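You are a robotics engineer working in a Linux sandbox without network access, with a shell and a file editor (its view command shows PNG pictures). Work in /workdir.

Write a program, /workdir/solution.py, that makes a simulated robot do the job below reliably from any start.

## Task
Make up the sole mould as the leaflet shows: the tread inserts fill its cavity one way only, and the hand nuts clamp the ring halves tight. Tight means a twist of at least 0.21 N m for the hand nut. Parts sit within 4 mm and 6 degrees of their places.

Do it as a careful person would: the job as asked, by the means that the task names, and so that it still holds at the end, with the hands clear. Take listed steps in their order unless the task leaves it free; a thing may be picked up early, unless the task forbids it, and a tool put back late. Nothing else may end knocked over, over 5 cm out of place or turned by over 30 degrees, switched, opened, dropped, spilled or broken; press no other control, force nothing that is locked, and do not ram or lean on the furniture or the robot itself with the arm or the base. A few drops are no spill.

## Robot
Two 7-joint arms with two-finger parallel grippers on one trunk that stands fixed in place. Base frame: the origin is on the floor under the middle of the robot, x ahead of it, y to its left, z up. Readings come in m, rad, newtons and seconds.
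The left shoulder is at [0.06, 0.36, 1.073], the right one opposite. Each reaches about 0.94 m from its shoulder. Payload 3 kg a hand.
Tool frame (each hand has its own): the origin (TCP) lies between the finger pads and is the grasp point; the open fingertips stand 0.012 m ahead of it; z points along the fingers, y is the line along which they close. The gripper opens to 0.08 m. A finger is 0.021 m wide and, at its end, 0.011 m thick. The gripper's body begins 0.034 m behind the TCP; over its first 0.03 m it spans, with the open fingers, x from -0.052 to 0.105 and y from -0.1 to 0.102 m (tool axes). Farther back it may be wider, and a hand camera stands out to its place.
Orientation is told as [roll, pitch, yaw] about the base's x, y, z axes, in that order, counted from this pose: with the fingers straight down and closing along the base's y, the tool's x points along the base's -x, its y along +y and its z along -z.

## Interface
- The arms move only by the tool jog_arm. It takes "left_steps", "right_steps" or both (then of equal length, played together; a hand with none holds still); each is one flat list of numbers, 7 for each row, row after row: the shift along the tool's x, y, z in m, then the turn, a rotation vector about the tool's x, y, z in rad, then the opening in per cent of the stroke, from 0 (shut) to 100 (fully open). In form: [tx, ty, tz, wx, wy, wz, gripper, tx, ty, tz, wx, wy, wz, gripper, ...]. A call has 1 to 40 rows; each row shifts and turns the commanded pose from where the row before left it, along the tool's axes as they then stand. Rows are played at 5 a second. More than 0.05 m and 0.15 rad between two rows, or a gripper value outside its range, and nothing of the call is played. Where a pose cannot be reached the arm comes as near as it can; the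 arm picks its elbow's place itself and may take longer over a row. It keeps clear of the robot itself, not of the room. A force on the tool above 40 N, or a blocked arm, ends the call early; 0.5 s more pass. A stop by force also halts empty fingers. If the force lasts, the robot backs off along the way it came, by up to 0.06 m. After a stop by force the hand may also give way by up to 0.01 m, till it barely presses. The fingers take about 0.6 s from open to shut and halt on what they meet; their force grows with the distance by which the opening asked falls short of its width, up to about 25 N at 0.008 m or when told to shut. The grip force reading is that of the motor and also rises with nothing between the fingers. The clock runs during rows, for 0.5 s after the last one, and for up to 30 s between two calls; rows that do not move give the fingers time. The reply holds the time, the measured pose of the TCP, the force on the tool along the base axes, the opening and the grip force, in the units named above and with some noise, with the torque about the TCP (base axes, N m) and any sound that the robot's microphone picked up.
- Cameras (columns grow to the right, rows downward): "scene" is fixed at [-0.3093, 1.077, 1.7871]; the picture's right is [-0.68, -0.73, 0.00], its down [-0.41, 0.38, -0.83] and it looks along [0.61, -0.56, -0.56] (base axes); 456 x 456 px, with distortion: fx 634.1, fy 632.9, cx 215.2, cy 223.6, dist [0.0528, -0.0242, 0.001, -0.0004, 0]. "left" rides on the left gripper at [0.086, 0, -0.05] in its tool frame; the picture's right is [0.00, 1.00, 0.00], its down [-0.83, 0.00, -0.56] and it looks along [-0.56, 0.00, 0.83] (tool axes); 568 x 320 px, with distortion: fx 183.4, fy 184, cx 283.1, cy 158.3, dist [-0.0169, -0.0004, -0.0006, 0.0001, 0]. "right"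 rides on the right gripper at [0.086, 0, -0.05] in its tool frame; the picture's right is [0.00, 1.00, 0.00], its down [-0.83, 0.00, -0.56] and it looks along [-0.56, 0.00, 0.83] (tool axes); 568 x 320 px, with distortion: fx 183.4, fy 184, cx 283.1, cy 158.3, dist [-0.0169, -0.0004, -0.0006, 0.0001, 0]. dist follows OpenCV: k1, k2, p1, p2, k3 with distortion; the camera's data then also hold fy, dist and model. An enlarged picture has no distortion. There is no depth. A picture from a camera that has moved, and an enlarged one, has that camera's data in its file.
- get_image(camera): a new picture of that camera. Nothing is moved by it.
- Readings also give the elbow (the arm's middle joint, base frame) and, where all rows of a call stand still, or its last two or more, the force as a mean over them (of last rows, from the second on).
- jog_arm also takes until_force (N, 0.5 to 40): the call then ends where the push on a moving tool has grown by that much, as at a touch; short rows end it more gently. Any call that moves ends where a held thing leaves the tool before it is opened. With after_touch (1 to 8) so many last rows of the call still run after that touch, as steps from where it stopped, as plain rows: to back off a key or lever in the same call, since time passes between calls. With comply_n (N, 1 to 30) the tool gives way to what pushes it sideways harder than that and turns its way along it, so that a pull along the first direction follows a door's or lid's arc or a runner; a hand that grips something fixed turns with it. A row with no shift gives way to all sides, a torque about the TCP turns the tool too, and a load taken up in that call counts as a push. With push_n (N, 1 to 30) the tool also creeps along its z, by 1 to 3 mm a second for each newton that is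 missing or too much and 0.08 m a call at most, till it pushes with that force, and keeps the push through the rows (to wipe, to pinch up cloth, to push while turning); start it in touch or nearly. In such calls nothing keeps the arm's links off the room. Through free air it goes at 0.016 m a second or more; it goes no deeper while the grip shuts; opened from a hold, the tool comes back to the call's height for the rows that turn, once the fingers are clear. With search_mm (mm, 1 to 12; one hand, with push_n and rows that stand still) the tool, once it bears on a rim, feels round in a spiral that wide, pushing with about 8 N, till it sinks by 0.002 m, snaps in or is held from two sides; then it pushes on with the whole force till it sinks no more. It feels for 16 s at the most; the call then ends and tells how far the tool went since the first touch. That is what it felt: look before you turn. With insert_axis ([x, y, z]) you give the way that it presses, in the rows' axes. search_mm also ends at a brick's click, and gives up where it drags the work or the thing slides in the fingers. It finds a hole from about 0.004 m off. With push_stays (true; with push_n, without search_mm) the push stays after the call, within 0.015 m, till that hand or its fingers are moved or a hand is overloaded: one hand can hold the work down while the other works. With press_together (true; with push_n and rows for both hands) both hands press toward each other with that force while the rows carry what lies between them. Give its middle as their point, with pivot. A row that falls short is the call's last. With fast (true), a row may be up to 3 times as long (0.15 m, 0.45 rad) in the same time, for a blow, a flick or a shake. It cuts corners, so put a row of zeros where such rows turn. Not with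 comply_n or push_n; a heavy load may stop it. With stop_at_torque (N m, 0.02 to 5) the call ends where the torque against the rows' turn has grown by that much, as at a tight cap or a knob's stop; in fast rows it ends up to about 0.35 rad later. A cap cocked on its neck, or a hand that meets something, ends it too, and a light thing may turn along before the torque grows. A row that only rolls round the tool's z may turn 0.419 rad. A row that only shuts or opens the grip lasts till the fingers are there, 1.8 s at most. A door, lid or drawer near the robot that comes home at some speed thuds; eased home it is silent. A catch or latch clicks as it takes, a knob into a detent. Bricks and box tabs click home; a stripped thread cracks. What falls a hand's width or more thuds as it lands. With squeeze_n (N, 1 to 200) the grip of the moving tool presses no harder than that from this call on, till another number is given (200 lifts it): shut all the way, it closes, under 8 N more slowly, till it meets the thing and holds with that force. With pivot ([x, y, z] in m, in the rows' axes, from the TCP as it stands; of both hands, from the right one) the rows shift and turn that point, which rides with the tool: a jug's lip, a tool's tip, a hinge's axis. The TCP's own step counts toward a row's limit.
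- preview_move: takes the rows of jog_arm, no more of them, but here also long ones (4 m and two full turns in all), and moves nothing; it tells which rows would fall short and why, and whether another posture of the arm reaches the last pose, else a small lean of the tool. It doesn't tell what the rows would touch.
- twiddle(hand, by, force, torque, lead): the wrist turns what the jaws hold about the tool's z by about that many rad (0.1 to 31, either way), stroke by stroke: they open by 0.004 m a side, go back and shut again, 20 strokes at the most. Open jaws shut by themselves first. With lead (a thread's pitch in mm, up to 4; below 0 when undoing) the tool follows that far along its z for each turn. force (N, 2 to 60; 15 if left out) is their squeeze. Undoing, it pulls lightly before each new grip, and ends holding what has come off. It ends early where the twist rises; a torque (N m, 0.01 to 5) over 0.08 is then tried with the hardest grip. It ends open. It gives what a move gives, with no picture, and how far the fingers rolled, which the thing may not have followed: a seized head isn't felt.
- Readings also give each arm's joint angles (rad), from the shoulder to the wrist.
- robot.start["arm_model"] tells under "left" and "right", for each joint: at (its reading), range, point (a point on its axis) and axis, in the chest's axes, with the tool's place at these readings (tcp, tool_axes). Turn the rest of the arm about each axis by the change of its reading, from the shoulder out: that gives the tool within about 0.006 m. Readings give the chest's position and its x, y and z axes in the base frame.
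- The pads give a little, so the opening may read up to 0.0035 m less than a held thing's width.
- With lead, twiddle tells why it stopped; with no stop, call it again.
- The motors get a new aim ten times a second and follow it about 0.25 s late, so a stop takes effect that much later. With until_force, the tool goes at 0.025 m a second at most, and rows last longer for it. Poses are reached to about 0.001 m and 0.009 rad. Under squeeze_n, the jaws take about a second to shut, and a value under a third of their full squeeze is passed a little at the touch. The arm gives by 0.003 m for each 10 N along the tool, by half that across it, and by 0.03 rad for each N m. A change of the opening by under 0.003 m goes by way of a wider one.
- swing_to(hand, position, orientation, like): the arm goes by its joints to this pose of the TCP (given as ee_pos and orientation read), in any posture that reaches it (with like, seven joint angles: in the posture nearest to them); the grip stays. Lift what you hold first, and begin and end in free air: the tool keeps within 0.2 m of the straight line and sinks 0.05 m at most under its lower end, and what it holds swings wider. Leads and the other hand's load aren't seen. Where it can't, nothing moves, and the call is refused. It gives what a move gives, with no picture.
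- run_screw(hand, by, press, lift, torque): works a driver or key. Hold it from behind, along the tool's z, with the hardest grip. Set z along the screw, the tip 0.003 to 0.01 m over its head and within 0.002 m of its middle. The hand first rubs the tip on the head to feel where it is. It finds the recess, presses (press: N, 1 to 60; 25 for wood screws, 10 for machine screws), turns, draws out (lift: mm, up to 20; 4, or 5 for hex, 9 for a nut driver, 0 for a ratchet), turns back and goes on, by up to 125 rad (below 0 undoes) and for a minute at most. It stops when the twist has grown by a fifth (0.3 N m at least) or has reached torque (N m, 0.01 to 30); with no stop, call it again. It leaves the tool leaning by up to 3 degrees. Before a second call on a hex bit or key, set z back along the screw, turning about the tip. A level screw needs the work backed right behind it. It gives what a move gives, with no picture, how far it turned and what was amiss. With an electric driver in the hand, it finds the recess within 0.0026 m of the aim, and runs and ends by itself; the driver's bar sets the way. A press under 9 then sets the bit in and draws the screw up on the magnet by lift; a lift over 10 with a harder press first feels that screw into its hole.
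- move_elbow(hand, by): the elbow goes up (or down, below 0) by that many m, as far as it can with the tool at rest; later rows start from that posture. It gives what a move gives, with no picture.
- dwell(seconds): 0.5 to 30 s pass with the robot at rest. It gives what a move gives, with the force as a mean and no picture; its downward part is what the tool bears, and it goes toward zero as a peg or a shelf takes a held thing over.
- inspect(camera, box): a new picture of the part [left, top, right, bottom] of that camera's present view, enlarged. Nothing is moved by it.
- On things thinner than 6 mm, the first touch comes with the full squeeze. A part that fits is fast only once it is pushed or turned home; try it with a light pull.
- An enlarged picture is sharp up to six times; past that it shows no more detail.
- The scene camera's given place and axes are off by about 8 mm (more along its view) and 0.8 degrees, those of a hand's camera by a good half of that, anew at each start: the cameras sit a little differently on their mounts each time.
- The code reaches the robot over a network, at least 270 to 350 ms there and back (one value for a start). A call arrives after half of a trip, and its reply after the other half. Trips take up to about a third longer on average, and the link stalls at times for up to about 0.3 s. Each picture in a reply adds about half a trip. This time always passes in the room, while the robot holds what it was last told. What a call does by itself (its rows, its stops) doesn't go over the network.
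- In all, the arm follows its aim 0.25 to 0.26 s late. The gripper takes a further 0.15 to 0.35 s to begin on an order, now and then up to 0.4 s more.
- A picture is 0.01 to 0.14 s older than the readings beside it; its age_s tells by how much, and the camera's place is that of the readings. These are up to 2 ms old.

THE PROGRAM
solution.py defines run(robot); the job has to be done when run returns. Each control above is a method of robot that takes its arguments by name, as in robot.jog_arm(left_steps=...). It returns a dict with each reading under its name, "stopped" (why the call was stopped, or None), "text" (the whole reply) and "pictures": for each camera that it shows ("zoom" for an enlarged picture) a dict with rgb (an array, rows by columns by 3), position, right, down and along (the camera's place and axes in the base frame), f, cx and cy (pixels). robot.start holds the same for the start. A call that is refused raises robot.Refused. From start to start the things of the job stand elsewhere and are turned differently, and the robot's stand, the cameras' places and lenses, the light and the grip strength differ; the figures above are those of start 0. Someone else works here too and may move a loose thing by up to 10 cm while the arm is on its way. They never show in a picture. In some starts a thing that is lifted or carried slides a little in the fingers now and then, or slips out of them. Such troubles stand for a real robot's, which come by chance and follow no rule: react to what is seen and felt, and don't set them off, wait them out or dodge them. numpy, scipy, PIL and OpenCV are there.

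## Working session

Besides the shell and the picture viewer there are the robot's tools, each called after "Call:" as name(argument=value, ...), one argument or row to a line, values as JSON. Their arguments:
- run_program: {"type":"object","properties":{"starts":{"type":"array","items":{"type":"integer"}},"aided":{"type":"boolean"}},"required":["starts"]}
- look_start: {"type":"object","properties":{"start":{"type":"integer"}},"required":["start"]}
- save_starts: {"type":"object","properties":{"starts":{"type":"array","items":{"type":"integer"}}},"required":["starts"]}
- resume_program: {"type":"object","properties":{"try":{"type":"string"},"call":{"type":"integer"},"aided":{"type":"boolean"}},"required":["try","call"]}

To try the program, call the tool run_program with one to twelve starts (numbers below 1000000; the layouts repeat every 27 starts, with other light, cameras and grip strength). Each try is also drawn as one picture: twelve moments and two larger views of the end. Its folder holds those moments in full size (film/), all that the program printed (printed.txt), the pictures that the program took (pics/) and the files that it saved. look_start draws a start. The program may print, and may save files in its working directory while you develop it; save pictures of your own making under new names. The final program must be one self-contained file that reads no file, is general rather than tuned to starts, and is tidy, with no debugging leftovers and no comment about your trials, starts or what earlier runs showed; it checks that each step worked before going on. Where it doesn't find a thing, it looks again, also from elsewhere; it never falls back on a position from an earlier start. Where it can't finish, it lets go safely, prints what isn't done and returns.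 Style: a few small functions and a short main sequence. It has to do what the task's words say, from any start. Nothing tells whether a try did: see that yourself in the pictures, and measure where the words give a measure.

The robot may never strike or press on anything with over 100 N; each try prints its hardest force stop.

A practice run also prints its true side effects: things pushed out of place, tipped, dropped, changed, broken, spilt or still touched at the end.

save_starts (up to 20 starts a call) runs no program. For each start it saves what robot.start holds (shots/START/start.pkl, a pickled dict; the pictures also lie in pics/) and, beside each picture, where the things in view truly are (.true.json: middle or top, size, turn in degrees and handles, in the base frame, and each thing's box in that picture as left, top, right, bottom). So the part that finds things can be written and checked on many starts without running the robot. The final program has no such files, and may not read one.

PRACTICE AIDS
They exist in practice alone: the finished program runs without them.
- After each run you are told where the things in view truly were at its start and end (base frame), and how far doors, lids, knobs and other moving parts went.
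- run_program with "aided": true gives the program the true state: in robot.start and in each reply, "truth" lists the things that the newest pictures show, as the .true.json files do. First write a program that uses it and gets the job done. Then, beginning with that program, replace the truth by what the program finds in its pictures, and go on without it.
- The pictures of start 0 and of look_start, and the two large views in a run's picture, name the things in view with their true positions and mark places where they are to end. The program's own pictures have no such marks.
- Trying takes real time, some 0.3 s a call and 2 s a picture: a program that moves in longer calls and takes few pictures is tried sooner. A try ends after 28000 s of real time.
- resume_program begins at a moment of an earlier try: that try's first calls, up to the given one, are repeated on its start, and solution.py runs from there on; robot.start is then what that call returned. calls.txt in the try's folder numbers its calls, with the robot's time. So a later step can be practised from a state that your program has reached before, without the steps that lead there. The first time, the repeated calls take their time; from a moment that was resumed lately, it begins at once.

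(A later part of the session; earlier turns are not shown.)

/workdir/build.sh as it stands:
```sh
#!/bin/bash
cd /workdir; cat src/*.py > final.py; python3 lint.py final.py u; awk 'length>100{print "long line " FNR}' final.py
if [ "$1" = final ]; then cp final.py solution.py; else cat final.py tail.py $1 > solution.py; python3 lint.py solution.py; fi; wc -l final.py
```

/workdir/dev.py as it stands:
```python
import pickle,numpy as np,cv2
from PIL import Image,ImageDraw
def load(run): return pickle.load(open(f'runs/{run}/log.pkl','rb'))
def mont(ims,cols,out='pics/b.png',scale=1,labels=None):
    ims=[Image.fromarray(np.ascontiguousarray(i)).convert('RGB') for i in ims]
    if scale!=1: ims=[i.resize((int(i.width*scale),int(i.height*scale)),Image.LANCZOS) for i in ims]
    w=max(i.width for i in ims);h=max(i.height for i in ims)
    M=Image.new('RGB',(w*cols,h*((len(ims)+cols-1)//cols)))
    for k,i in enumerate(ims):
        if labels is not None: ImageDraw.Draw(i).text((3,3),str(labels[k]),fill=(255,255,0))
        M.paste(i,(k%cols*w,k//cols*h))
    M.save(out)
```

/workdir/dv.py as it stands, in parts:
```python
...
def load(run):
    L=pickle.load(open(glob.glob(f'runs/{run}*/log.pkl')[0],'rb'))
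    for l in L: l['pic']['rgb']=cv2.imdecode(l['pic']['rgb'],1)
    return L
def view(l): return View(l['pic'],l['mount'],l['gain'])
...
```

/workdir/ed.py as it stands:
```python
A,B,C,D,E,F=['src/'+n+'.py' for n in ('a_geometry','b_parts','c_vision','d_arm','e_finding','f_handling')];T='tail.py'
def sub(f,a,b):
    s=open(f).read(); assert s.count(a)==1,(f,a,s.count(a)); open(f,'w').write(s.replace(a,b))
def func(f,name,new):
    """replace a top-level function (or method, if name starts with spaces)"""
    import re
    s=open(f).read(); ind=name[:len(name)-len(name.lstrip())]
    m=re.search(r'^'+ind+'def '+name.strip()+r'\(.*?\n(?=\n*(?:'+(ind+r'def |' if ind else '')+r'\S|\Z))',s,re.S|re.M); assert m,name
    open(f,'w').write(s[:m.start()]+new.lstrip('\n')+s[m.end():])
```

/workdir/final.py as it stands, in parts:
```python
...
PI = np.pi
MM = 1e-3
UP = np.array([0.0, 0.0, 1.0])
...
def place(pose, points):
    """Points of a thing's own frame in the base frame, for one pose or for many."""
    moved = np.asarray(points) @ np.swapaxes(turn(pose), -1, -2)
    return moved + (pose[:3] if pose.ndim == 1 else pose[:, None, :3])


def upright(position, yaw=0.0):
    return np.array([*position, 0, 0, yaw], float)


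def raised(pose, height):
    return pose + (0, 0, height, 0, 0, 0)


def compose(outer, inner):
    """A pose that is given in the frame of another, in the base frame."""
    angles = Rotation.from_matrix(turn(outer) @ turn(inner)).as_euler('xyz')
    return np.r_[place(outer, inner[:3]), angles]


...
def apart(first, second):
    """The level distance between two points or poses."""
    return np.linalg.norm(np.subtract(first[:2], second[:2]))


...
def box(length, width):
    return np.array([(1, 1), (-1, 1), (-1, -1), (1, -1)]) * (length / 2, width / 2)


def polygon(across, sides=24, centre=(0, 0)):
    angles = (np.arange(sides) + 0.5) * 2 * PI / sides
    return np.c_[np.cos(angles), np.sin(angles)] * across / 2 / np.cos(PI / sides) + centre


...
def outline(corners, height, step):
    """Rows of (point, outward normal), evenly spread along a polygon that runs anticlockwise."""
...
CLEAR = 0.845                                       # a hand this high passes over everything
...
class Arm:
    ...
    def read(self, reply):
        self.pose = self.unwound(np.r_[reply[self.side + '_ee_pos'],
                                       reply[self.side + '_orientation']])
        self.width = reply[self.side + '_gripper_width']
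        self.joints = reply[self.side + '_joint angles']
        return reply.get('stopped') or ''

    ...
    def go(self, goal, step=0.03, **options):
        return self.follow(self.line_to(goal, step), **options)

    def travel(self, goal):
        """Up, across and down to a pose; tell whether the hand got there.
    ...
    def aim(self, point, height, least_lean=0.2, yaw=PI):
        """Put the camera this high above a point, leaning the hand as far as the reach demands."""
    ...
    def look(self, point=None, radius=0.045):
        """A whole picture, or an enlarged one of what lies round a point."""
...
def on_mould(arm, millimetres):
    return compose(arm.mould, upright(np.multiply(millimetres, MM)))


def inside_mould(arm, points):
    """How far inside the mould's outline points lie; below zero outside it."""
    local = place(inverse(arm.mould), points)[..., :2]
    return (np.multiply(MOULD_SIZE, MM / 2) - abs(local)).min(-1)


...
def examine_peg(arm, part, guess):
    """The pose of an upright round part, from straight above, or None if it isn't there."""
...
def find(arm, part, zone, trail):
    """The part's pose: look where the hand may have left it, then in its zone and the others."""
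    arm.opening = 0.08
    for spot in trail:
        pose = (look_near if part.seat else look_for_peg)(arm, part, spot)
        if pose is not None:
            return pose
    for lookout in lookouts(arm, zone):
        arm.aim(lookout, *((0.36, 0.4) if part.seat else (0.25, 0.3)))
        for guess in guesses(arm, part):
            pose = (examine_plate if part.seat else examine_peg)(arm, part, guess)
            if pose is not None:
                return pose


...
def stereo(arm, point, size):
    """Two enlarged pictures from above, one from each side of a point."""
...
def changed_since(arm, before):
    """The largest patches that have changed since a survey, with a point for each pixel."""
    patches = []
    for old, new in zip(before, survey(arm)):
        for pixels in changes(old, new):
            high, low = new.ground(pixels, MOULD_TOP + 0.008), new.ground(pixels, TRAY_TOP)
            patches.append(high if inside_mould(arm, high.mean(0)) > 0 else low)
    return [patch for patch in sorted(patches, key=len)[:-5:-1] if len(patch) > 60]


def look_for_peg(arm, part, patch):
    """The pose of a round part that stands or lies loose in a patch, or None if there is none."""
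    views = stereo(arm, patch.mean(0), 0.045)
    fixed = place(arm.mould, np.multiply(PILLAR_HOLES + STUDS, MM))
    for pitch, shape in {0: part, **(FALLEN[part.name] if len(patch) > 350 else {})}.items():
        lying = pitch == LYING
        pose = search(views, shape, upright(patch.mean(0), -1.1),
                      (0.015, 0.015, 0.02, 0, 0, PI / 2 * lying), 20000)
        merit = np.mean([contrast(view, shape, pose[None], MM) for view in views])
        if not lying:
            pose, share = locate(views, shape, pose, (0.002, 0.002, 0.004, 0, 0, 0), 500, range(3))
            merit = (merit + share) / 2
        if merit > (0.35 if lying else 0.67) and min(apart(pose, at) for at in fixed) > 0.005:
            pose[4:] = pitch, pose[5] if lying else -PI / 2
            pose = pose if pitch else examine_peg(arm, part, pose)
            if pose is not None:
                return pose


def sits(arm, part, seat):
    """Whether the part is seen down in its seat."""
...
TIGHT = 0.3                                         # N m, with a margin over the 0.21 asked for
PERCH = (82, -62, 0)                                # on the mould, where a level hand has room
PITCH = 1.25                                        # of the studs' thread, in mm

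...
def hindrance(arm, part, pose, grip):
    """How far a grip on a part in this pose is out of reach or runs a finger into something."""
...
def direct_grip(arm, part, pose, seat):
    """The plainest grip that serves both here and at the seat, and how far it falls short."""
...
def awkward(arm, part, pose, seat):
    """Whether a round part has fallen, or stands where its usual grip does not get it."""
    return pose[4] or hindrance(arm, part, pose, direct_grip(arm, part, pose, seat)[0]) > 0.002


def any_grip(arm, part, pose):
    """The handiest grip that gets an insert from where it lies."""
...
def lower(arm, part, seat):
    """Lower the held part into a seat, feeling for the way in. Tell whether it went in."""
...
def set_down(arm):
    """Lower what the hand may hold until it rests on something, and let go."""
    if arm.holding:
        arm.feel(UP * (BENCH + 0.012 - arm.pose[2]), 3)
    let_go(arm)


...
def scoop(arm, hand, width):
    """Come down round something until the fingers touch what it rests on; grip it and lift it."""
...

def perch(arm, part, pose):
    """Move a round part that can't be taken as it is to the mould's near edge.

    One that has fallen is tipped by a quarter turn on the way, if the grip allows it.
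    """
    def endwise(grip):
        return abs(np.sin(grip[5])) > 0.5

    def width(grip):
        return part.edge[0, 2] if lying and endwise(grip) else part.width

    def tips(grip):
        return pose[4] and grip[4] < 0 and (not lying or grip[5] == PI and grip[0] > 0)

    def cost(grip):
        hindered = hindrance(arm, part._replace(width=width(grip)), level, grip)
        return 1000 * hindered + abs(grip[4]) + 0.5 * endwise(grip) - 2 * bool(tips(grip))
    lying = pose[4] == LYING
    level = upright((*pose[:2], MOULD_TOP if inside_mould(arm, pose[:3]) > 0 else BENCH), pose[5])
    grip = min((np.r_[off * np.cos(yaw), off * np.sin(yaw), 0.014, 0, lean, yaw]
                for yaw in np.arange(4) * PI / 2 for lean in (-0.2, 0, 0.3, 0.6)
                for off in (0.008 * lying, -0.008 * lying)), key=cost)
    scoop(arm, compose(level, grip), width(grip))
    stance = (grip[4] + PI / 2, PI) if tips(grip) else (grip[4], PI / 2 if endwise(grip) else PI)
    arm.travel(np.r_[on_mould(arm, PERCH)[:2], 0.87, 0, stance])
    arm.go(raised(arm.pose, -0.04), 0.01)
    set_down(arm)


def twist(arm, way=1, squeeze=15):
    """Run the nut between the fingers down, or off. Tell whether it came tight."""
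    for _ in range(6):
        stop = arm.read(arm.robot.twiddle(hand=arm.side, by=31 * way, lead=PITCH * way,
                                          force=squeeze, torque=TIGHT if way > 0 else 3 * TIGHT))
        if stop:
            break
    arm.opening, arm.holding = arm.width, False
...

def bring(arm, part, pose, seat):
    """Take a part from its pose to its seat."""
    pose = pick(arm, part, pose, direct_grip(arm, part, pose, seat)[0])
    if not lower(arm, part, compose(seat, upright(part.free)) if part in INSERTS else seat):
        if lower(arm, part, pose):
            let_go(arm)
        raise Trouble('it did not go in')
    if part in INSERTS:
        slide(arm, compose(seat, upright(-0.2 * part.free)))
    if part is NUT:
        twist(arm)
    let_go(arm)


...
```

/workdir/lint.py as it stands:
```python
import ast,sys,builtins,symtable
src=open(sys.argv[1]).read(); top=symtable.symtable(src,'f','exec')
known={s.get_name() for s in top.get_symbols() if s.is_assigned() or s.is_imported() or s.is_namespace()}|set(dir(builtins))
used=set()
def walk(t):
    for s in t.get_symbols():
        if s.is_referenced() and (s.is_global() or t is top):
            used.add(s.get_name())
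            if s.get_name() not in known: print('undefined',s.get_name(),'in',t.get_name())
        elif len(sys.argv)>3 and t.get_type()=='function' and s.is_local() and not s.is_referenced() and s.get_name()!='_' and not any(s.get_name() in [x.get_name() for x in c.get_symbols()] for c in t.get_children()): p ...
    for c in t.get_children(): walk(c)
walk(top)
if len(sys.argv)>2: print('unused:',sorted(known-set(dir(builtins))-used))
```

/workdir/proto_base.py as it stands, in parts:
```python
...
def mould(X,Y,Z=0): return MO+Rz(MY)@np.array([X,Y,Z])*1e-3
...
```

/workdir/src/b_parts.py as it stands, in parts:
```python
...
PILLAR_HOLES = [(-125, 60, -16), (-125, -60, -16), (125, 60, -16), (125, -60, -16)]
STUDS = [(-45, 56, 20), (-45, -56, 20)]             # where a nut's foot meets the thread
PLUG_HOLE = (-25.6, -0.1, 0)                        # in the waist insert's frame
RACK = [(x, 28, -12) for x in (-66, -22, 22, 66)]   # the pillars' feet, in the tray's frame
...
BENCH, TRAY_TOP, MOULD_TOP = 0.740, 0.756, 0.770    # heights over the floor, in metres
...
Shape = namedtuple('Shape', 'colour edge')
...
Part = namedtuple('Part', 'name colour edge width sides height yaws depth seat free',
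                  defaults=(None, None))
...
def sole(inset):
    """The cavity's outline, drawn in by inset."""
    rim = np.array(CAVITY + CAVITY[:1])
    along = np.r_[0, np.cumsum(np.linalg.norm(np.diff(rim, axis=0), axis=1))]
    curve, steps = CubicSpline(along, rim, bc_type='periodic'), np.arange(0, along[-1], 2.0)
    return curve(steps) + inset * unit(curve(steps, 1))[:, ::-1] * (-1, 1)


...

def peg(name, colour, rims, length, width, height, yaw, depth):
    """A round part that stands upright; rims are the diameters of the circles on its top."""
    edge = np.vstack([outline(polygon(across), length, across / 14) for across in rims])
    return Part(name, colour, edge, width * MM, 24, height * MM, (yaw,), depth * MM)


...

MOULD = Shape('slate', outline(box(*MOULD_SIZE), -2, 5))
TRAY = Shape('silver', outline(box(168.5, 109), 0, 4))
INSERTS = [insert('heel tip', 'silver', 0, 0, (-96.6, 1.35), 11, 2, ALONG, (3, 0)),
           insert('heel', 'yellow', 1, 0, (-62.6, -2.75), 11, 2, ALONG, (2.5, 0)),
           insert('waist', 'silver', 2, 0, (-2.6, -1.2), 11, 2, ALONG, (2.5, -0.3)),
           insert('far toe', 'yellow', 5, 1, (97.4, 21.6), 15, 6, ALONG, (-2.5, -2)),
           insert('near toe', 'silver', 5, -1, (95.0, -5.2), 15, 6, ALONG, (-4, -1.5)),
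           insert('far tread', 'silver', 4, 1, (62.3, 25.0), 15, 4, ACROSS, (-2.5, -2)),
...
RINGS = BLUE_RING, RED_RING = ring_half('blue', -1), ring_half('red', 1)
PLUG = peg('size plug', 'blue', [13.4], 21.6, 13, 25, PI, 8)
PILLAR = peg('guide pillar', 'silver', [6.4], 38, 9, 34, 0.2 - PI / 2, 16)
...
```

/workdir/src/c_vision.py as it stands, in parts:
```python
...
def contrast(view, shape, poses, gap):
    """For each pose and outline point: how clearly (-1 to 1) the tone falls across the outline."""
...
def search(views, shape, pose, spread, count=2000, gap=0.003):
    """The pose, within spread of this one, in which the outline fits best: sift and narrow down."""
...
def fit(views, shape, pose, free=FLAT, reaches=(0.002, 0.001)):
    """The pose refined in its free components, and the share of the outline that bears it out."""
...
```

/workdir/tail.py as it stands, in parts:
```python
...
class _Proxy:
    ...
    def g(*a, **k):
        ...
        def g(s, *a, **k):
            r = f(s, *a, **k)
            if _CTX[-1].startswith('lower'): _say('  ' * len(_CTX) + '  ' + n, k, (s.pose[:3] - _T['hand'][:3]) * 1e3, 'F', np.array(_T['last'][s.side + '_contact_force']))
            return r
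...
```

```bash
cd /workdir && cat > r11.py <<'EOF'
from dv import *
K=[p.edge[p.edge[:,2]>0.02][:,:2]/MM+np.array(p.seat[:2]) for p in INSERTS]
K=np.vstack([np.vstack([k.mean(0)+(k-k.mean(0))*s for s in (1.07,0.5)]) for k in K])
cav=np.float32(sole(0)); rng=np.random.default_rng(0)
def clear(c,yaw,half):  # yaw: direction of finger width
    d=(K-c)@np.array([[np.cos(yaw),-np.sin(yaw)],[np.sin(yaw),np.cos(yaw)]])
    return np.maximum(abs(d[:,0])-10.5,abs(abs(d[:,1])-half-5.5)-5.5).min()
for L,D in ((38,10),(21.6,13.6)):
    res=[]
    while len(res)<300:
        c=rng.uniform((-20,-45),(125,45)); a=rng.uniform(0,PI)
        if cv2.pointPolygonTest(cav,tuple(map(float,c)),False)<0: continue
        u=np.array([np.cos(a),np.sin(a)]); n=u[::-1]*(-1,1)
        if np.maximum(abs((K-c)@u)-L/2,abs((K-c)@n)-D/2).min()<0: continue
        row=[]
        for gap,offs in ((6,(8,-8)),(3,(8,-8)),(3,np.arange(-L/2-3,L/2+3.1,2))):
            ac=max(clear(c+u*o,a,D/2+gap) for o in offs)
            ee=max(clear(c+n*o,a+PI/2,L/2+gap) for o in (offs if len(offs)==2 else np.arange(-8,9,2)))
            row.append(max(ac,ee))
        res.append(row)
    res=np.array(res); print(L,[(res>m).mean(0) for m in (0,1.5,3)])
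EOF
python3 r11.py
```

```text
38 [array([0.66, 0.68, 0.84]), array([0.58, 0.6 , 0.81]), array([0.49, 0.5 , 0.77])]
21.6 [array([0.52, 0.55, 0.66]), array([0.42, 0.45, 0.53]), array([0.37, 0.39, 0.46])]
```

```bash
cd /workdir && cat > e7.py <<'EOF'
from ed import *
s=open(B).read(); i=s.index('def peg('); j=s.index('MOULD = Shape')
s=s[:i]+'''def peg(name, colour, top, length, width, height, yaw, depth):
    """A round part that stands upright, with a top of this diameter."""
    edge = outline(polygon(top), length, top / 14)
    return Part(name, colour, edge, width * MM, 24, height * MM, (yaw,), depth * MM)


def figure(colour, *rims):
    return Shape(colour, np.vstack([outline(rim, height, 1.5) for rim, height in rims]))


'''+s[j:]
i=s.index("PLUG = peg(")
s=s[:i]+'''PLUG = peg('size plug', 'blue', 13.4, 21.6, 13, 25, PI, 8)
PILLAR = peg('guide pillar', 'silver', 6.4, 38, 9, 34, 0.2 - PI / 2, 16)
NUT = peg('hand nut', 'black', 29.4, 20, 29, 21, PI, 8)

# The ways in which a dropped round part may rest: pitch, look from above, least contrast of that.
STANDING, LYING, FOOT_UP = 0, PI / 2, PI
RESTS = {PLUG.name: [(STANDING, figure('navy', (polygon(13.4), 21.6)), 0.9),
                     (FOOT_UP, figure('navy', (polygon(13.4), 21.6)), 0.92),
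                     (LYING, figure('navy', (box(21.6, 13.6), 0)), 0.7)],
         PILLAR.name: [(STANDING, PILLAR, 0.8),
                       (LYING, figure('silver', (box(35, 4.5), 0), (box(37.5, 10)[::-1], 0)), 0.42)],
         NUT.name: [(FOOT_UP, figure('black', (polygon(29.4), 14), (polygon(18)[::-1], 20)), 0.8),
                    (STANDING, NUT, 0.6),
                    (LYING, figure('black', (box(14.5, 29.4), 0)), 0.7)]}

'''
s=s.replace("""         PILLAR.name: [(STANDING, PILLAR, 0.8),
                       (LYING, figure('silver', (box(35, 4.5), 0), (box(37.5, 10)[::-1], 0)), 0.42)],""","""         PILLAR.name: [(STANDING, PILLAR, 0.8),
                       (LYING, figure('silver', (box(35, 4.5), 0), (box(38, 10)[::-1], 0)), 0.42)],""")
s=s.replace("PLUG_HOLE = (","PERCH = (82, -59, 0)                                # where a level hand has room to set things down\nPLUG_HOLE = (")
open(B,'w').write(s)
sub(F,"PERCH = (82, -62, 0)                                # on the mould, where a level hand has room\n","")
sub(E,"""    return [patch for patch in sorted(patches, key=len)[:-5:-1] if len(patch) > 60]
""","""    patches = [patch for patch in sorted(patches, key=len)[:-5:-1] if len(patch) > 60]
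    return sorted(patches, key=lambda patch: apart(patch.mean(0), on_mould(arm, PERCH)) > 0.02)
""")
func(E,'look_for_peg','''
def look_for_peg(arm, part, patch):
    """The pose of a round part that stands or lies loose in a patch, or None if there is none."""
    spot = patch.mean(0)
    views = stereo(arm, spot, 0.045)
    arm.aim(spot, 0.16)
    above = arm.look(spot)
    fixed = place(arm.mould, np.multiply(PILLAR_HOLES + STUDS, MM))
    for pitch, shape, least in RESTS[part.name][:3 if len(patch) > 350 else 1]:
        pose = search(views + [above] * 2, shape, upright(spot, -1.1),
                      (0.015, 0.015, 0.02, 0, 0, PI / 2 * (pitch == LYING)), 15000)
        clear = contrast(above, shape, pose[None], MM).mean() > least
        if clear and min(apart(pose, at) for at in fixed) > 0.005:
            if pitch != STANDING:
                return np.r_[pose[:4], pitch, pose[5]]
            pose = fit(views + [above], shape, upright(pose[:3], -PI / 2), range(3))[0]
            pose = examine_peg(arm, part, pose)
            if pose is not None:
                return pose
''')
func(F,'perch','''
def perch(arm, part, pose):
    """Move a round part that can't be taken as it is to the mould's near edge.

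    One that has fallen is tipped by a quarter turn on the way, if the grip allows it.
    """
    def endwise(grip):
        return abs(np.sin(grip[5])) > 0.5

    def width(grip):
        return part.edge[0, 2] if lying and endwise(grip) else part.width

    def tips(grip):
        return pose[4] and grip[4] < 0 and (not lying or grip[5] == PI and grip[0] > 0)

    def cost(grip):
        hindered = hindrance(arm, part._replace(width=width(grip)), level, grip)
        unusual = abs(grip[4]) + 0.5 * endwise(grip) + 100 * abs(grip[0])
        return 1000 * hindered + unusual - 2 * bool(tips(grip))
    lying = pose[4] == LYING
    level = upright((*pose[:2], MOULD_TOP if inside_mould(arm, pose[:3]) > 0 else BENCH), pose[5])
    along, aside = part.edge[0, 2] / 2 + 0.002, 0.008
    stances = [(way * off * lying, 0, yaw) for off in (0.008, along) for yaw in (0, PI)
               for way in (1, -1)]
    stances += [(0, way * aside * lying, yaw) for yaw in (PI / 2, -PI / 2) for way in (1, -1)]
    grip = min((np.array([x, y, 0.014, 0, lean, yaw]) for x, y, yaw in stances
                for lean in (-0.2, 0, 0.3, 0.6)), key=cost)
    scoop(arm, compose(level, grip), width(grip))
    spot = on_mould(arm, PERCH)[:3] + UP * 0.086
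    if tips(grip):
        arm.travel(np.r_[spot + UP * 0.014, 0, grip[4] + PI / 2, PI])
    else:
        arm.travel(compose(upright(spot, (PI / 2 if endwise(grip) else PI) - grip[5]), grip))
    arm.go(raised(arm.pose, -0.04), 0.01)
    set_down(arm)
''')
sub(F,'''def bring(''','''def skirt(arm, seat):
    """Carry a round part along the mould's far side, so that it can't fall among the knobs."""
    hand = compose(seat, arm.grip)
    for y in (arm.mould[1] - 0.15, hand[1]) if hand[1] > arm.mould[1] else ():
        arm.travel(np.r_[arm.mould[0] + 0.055, y, CLEAR, hand[3:]])


def bring(''')
sub(F,"""direct_grip(arm, part, pose, seat)[0])
    if not lower(""","""direct_grip(arm, part, pose, seat)[0])
    if not part.seat:
        skirt(arm, seat)
    if not lower(""")
EOF
python3 e7.py; ./build.sh; cat > r12.py <<'EOF'
import dv
from dv import *
class Fake: pass
for r in [2,4,5,11,13,14]:
    L=load('034_start%d'%r)
    for tag in ['posed0','posed1','posed2','drop0_0','drop1_0','drop1_1','drop0_1']:
        if tag.startswith('posed') and r not in (2,4,11): continue
        S=[l for l in L if l['tag']==tag]
        if not S: continue
        V=[view(l) for l in S]; g=V[2].position.copy()
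        arm=Fake(); arm.mould=S[0]['mould']; arm.aim=lambda *a:None; arm.look=lambda *a:V[2]; dv.stereo=lambda *a:V[:2]
        g[2]=0.778 if inside_mould(arm,g)>0 else 0.756; t=time.time()
        p=dv.look_for_peg(arm,NUT,np.tile(g,(400,1)))
        print(r,tag,None if p is None else ((p[:3]*1e3).round(0),np.degrees(p[4:]).round(0)),'%.0fs'%(time.time()-t),flush=True)
EOF
python3 r12.py
```

```text
unused: ['run']
1171 final.py
2 posed0 (array([629., -80., 781.]), array([  0., -90.])) 10s
2 posed1 (array([632., -81., 800.]), array([90., -1.])) 13s
2 posed2 (array([627., -81., 782.]), array([180., -63.])) 5s
2 drop0_0 None 12s
2 drop1_0 (array([ 635., -358.,  755.]), array([  0., -90.])) 9s
2 drop0_1 None 12s
4 posed0 (array([630., -85., 780.]), array([  0., -90.])) 9s
4 posed1 (array([631., -83., 797.]), array([90., -1.])) 12s
4 posed2 (array([629., -86., 781.]), array([180., -63.])) 5s
4 drop0_0 (array([ 773., -273.,  760.]), array([  90., -155.])) 12s
4 drop1_0 None 12s
4 drop1_1 (array([ 683., -204.,  742.]), array([  0., -90.])) 9s
4 drop0_1 None 13s
5 drop0_0 (array([735., -64., 799.]), array([ 90., -89.])) 13s
5 drop1_0 (array([ 697., -108.,  777.]), array([  0., -90.])) 10s
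5 drop1_1 (array([ 696., -108.,  777.]), array([  0., -90.])) 9s
5 drop0_1 None 14s
11 posed0 (array([628., -84., 781.]), array([  0., -90.])) 13s
11 posed1 (array([630., -83., 800.]), array([90., -2.])) 15s
11 posed2 (array([629., -83., 779.]), array([180., -63.])) 6s
11 drop0_0 None 14s
11 drop1_0 (array([ 642., -259.,  752.]), array([  0., -90.])) 10s
11 drop0_1 (array([692., -21., 786.]), array([90.,  7.])) 13s
13 drop0_0 (array([ 787., -117.,  757.]), array([90., -1.])) 14s
13 drop1_0 (array([ 693., -138.,  779.]), array([  0., -90.])) 10s
13 drop1_1 (array([ 694., -138.,  780.]), array([  0., -90.])) 10s
13 drop0_1 (array([ 786., -116.,  759.]), array([90., -1.])) 13s
14 drop0_0 None 14s
14 drop1_0 None 16s
14 drop1_1 (array([ 674., -240.,  755.]), array([  0., -90.])) 10s
14 drop0_1 None 14s
```

```bash
cd /workdir && ls && cat build.sh && wc -l src/*.py && cat src/a_geometry.py src/b_parts.py
```

```text
base.py
build.sh
cal1.npy
dev.py
dv.py
e1.py
e2.py
e3.py
e4.py
e5.py
e6.py
e7.py
ed.py
final.py
geo.py
kin.py
layout.pkl
lint.py
m1.py
m1b.py
m2.py
mg.npy
mont.py
o2.txt
o3.txt
old
p1.py
p2.py
p3.py
p4.py
p5.py
p6.py
p7.py
p8.py
pics
proto_base.py
q1.py
q10.py
q2.py
q3.py
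q4.py
q5.py
q6.py
q7.py
q8.py
q9.py
q9f.py
r1.py
r10.py
r11.py
r12.py
r2.py
r3.py
r4.py
r5.py
r6.py
r7.py
r8.py
r9.py
runlog.txt
runs
shapes.pkl
shots
solution.py
src
st.py
start0
t1.py
t10.py
t11.py
t12.py
t13.py
t14.py
t15.py
t16.py
t17.py
t18.py
t19.py
t2.py
t20.py
t21.py
t22.py
t23.py
t24.py
t25.py
t26.py
t27.py
t3.py
t4.py
t5.py
t6.py
t7.py
t8.py
t9.py
tail.py
tr.py
truth.py
x1.py
x2.py
x3.py
x4.py
x5.py
x6.py
x7.py
#!/bin/bash
cd /workdir; cat src/*.py > final.py; python3 lint.py final.py u; awk 'length>100{print "long line " FNR}' final.py
if [ "$1" = final ]; then cp final.py solution.py; else cat final.py tail.py $1 > solution.py; python3 lint.py solution.py; fi; wc -l final.py
  105 src/a_geometry.py
  104 src/b_parts.py
  212 src/c_vision.py
  165 src/d_arm.py
  244 src/e_finding.py
  341 src/f_handling.py
 1171 total
"""Make up the sole mould in the leaflet's order: inserts, size plug, pillars, ring halves, nuts.

Lengths are in metres, except in the tables of the parts' drawings, which are in millimetres.
A pose is (x, y, z, roll, pitch, yaw) in the base frame.
"""
from collections import namedtuple

import cv2
import numpy as np
from scipy.interpolate import CubicSpline
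from scipy.optimize import least_squares
from scipy.spatial.transform import Rotation

PI = np.pi
MM = 1e-3
UP = np.array([0.0, 0.0, 1.0])


# ---------------------------------------------------------------- geometry

def wrap(angle):
    return (angle + PI) % (2 * PI) - PI


def unit(vectors):
    return vectors / np.linalg.norm(vectors, axis=-1, keepdims=True)


def turn(pose):
    return Rotation.from_euler('xyz', pose[..., 3:]).as_matrix()


def place(pose, points):
    """Points of a thing's own frame in the base frame, for one pose or for many."""
    moved = np.asarray(points) @ np.swapaxes(turn(pose), -1, -2)
    return moved + (pose[:3] if pose.ndim == 1 else pose[:, None, :3])


def upright(position, yaw=0.0):
    return np.array([*position, 0, 0, yaw], float)


def raised(pose, height):
    return pose + (0, 0, height, 0, 0, 0)


def compose(outer, inner):
    """A pose that is given in the frame of another, in the base frame."""
    angles = Rotation.from_matrix(turn(outer) @ turn(inner)).as_euler('xyz')
    return np.r_[place(outer, inner[:3]), angles]


def inverse(pose):
    back = turn(pose).T
    return np.r_[-back @ pose[:3], Rotation.from_matrix(back).as_euler('xyz')]


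def tilt(pose):
    return np.arccos(min(turn(pose)[2, 2], 1))


def apart(first, second):
    """The level distance between two points or poses."""
    return np.linalg.norm(np.subtract(first[:2], second[:2]))


def area(points):
    """The area of the convex hull of these points, seen from above."""
    return cv2.contourArea(cv2.convexHull(np.float32(points[:, :2])))


def box(length, width):
    return np.array([(1, 1), (-1, 1), (-1, -1), (1, -1)]) * (length / 2, width / 2)


def polygon(across, sides=24, centre=(0, 0)):
    angles = (np.arange(sides) + 0.5) * 2 * PI / sides
    return np.c_[np.cos(angles), np.sin(angles)] * across / 2 / np.cos(PI / sides) + centre


def hole(across, centre):
    return polygon(across, centre=centre)[::-1]


def cut(corners, degrees, offset):
    """What is left of a polygon behind the line with this normal and offset."""
    depth = offset - corners @ (np.cos(np.radians(degrees)), np.sin(np.radians(degrees)))
    kept = []
    for p, q, a, b in zip(corners, np.roll(corners, -1, 0), depth, np.roll(depth, -1)):
        kept += [p] * int(a >= 0) + ([p + (q - p) * a / (a - b)] if a * b < 0 else [])
    return np.array(kept)


def outline(corners, height, step):
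    """Rows of (point, outward normal), evenly spread along a polygon that runs anticlockwise."""
    sides = np.roll(corners, -1, 0) - corners
    lengths = np.linalg.norm(sides, axis=1)
    ends = np.cumsum(lengths)
    along = np.arange(step / 2, ends[-1], step)
    i = np.searchsorted(ends, along)
    x, y = unit(sides[i]).T
    points = corners[i] + np.c_[x, y] * (along - ends[i] + lengths[i])[:, None]
    return np.c_[np.c_[points, 0 * x + height] * MM, y, -x, 0 * x]


# ---------------------------------------------------------------- the parts' drawings
# The mould's frame: origin in the middle of its top, x from heel to toe, y away from the robot.

CAVITY = [(-123.2, -0.6), (-113.7, -20.9), (-89.9, -30.4), (-67.8, -31.6), (-33.2, -32.0),
          (-22.7, -33.4), (-10.3, -35.2), (22.6, -40.5), (39.6, -39.4), (58.8, -37.2),
          (75.5, -32.3), (119.2, -2.0), (123.2, 13.3), (116.6, 28.6), (74.7, 44.5), (60.3, 45.7),
          (39.3, 44.3), (18.1, 41.2), (2.8, 35.1), (-22.4, 25.1), (-51.9, 28.7), (-68.4, 31.0),
          (-91.1, 30.3), (-113.5, 21.1)]
CROSS_JOINTS = [(0, -200), (-7.84, -80.3), (8.08, -43.31), (-5.54, 8.22), (5.81, 44.17),
                (-6.53, 80.16), (0, 200)]           # normal and offset of the joints of the inserts
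LONG_JOINT = (96.36, -1.81)
PILLAR_HOLES = [(-125, 60, -16), (-125, -60, -16), (125, 60, -16), (125, -60, -16)]
STUDS = [(-45, 56, 20), (-45, -56, 20)]             # where a nut's foot meets the thread
PERCH = (82, -59, 0)                                # where a level hand has room to set things down
PLUG_HOLE = (-25.6, -0.1, 0)                        # in the waist insert's frame
RACK = [(x, 28, -12) for x in (-66, -22, 22, 66)]   # the pillars' feet, in the tray's frame
MOULD_SIZE = (330, 163.5)
BENCH, TRAY_TOP, MOULD_TOP = 0.740, 0.756, 0.770    # heights over the floor, in metres

# A tone weighs red, green and blue so that a thing is brighter than what lies round it.
TONES = dict(silver=(2, -1, 0), yellow=(2, -1, 0), blue=(-1, 0, 1.5), red=(1.5, -1, 0),
             navy=(-1.5, 0, 1.5), slate=(0, -1, 0), grey=(1, -2, 1))
Shape = namedtuple('Shape', 'colour edge')

# A part's origin is on its underside, below where it is gripped. There it has this width and so
# many sides. The TCP holds it at a height, and at yaws that leave the fingers room at its seat,
# into which it sinks by its depth. An insert goes down on a side that is still free.
Part = namedtuple('Part', 'name colour edge width sides height yaws depth seat free',
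                  defaults=(None, None))
ALONG, ACROSS = (PI / 2, -PI / 2), (0,)


def sole(inset):
    """The cavity's outline, drawn in by inset."""
    rim = np.array(CAVITY + CAVITY[:1])
    along = np.r_[0, np.cumsum(np.linalg.norm(np.diff(rim, axis=0), axis=1))]
    curve, steps = CubicSpline(along, rim, bc_type='periodic'), np.arange(0, along[-1], 2.0)
    return curve(steps) + inset * unit(curve(steps, 1))[:, ::-1] * (-1, 1)


def insert(name, colour, row, side, knob, width, sides, yaws, free):
    """An 8 mm plate with a knob on it."""
    (back, start), (front, end) = CROSS_JOINTS[row:row + 2]
    plate = cut(cut(sole(1.9), back + 180, -start - 0.55), front, end - 0.55)
    if side:
        plate = cut(plate, LONG_JOINT[0] + 90 * (1 + side), -side * LONG_JOINT[1] - 0.55)
    top = box(width - 1, 30) if sides == 2 else polygon(width - 1, sides)
    edge = np.r_[outline(plate - knob, 7.4, 2.5), outline(top, 20.6, 1.5)]
    return Part(name + ' insert', colour, edge, width * MM, sides, 0.0195, yaws, 0.01, (*knob, -10),
                np.r_[free, 0] * MM)


def ring_half(colour, side):
    """A 10 mm plate with a handle and three holes."""
    inner = sole(2.6)
    inner = np.roll(inner, -inner[:, 0].argmin(), 0)
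    toe = inner[:, 0].argmax()
    ends = [(-145, 0), (-145, 75.3 * side), (145, 75.3 * side), (145, 11.7)]
    plate = np.r_[ends, inner[toe::-1]] if side < 0 else np.r_[ends[::-1], inner[:toe:-1]]
    handle = (15, 61 * side)
    rims = [plate] + [hole(11.2, at[:2]) for at in PILLAR_HOLES + STUDS if at[1] * side > 0]
    edge = np.vstack([outline(rim - handle, 10, 5) for rim in rims])
    return Part(colour + ' ring half', colour, edge, 0.052, 2, 0.0215, ALONG[1:], 0.028,
                (*handle, 0))


def peg(name, colour, top, length, width, height, yaw, depth):
    """A round part that stands upright, with a top of this diameter."""
    edge = outline(polygon(top), length, top / 14)
    return Part(name, colour, edge, width * MM, 24, height * MM, (yaw,), depth * MM)


def figure(colour, *rims):
    return Shape(colour, np.vstack([outline(rim, height, 1.5) for rim, height in rims]))


MOULD = Shape('slate', outline(box(*MOULD_SIZE), -2, 5))
TRAY = Shape('silver', outline(box(168.5, 109), 0, 4))
INSERTS = [insert('heel tip', 'silver', 0, 0, (-96.6, 1.35), 11, 2, ALONG, (3, 0)),
           insert('heel', 'yellow', 1, 0, (-62.6, -2.75), 11, 2, ALONG, (2.5, 0)),
           insert('waist', 'silver', 2, 0, (-2.6, -1.2), 11, 2, ALONG, (2.5, -0.3)),
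           insert('far toe', 'yellow', 5, 1, (97.4, 21.6), 15, 6, ALONG, (-2.5, -2)),
           insert('near toe', 'silver', 5, -1, (95.0, -5.2), 15, 6, ALONG, (-4, -1.5)),
           insert('far tread', 'silver', 4, 1, (62.3, 25.0), 15, 4, ACROSS, (-2.5, -2)),
           insert('near tread', 'yellow', 4, -1, (62.5, -14.1), 15, 4, ACROSS, (-3, -1)),
           insert('far ball', 'yellow', 3, 1, (26.1, 20.3), 16, 24, ACROSS, (0, -3)),
           insert('near ball', 'silver', 3, -1, (26.65, -19.2), 16, 24, ACROSS, (0, -0.5))]
WAIST = INSERTS[2]
RINGS = BLUE_RING, RED_RING = ring_half('blue', -1), ring_half('red', 1)
PLUG = peg('size plug', 'blue', 13.4, 21.6, 13, 25, PI, 8)
PILLAR = peg('guide pillar', 'silver', 6.4, 38, 9, 34, 0.2 - PI / 2, 16)
NUT = peg('hand nut', 'black', 29.4, 20, 29, 21, PI, 8)

# The ways in which a dropped round part may rest: pitch, look from above, least contrast of that.
STANDING, LYING, FOOT_UP = 0, PI / 2, PI
RESTS = {PLUG.name: [(STANDING, figure('navy', (polygon(13.4), 21.6)), 0.9),
                     (FOOT_UP, figure('navy', (polygon(13.4), 21.6)), 0.92),
                     (LYING, figure('navy', (box(21.6, 13.6), 0)), 0.7)],
         PILLAR.name: [(STANDING, PILLAR, 0.8),
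                       (LYING, figure('silver', (box(35, 4.5), 0), (box(38, 10)[::-1], 0)), 0.42)],
         NUT.name: [(FOOT_UP, figure('black', (polygon(29.4), 14), (polygon(18)[::-1], 20)), 0.8),
                    (STANDING, NUT, 0.6),
                    (LYING, figure('black', (box(14.5, 29.4), 0)), 0.7)]}
```

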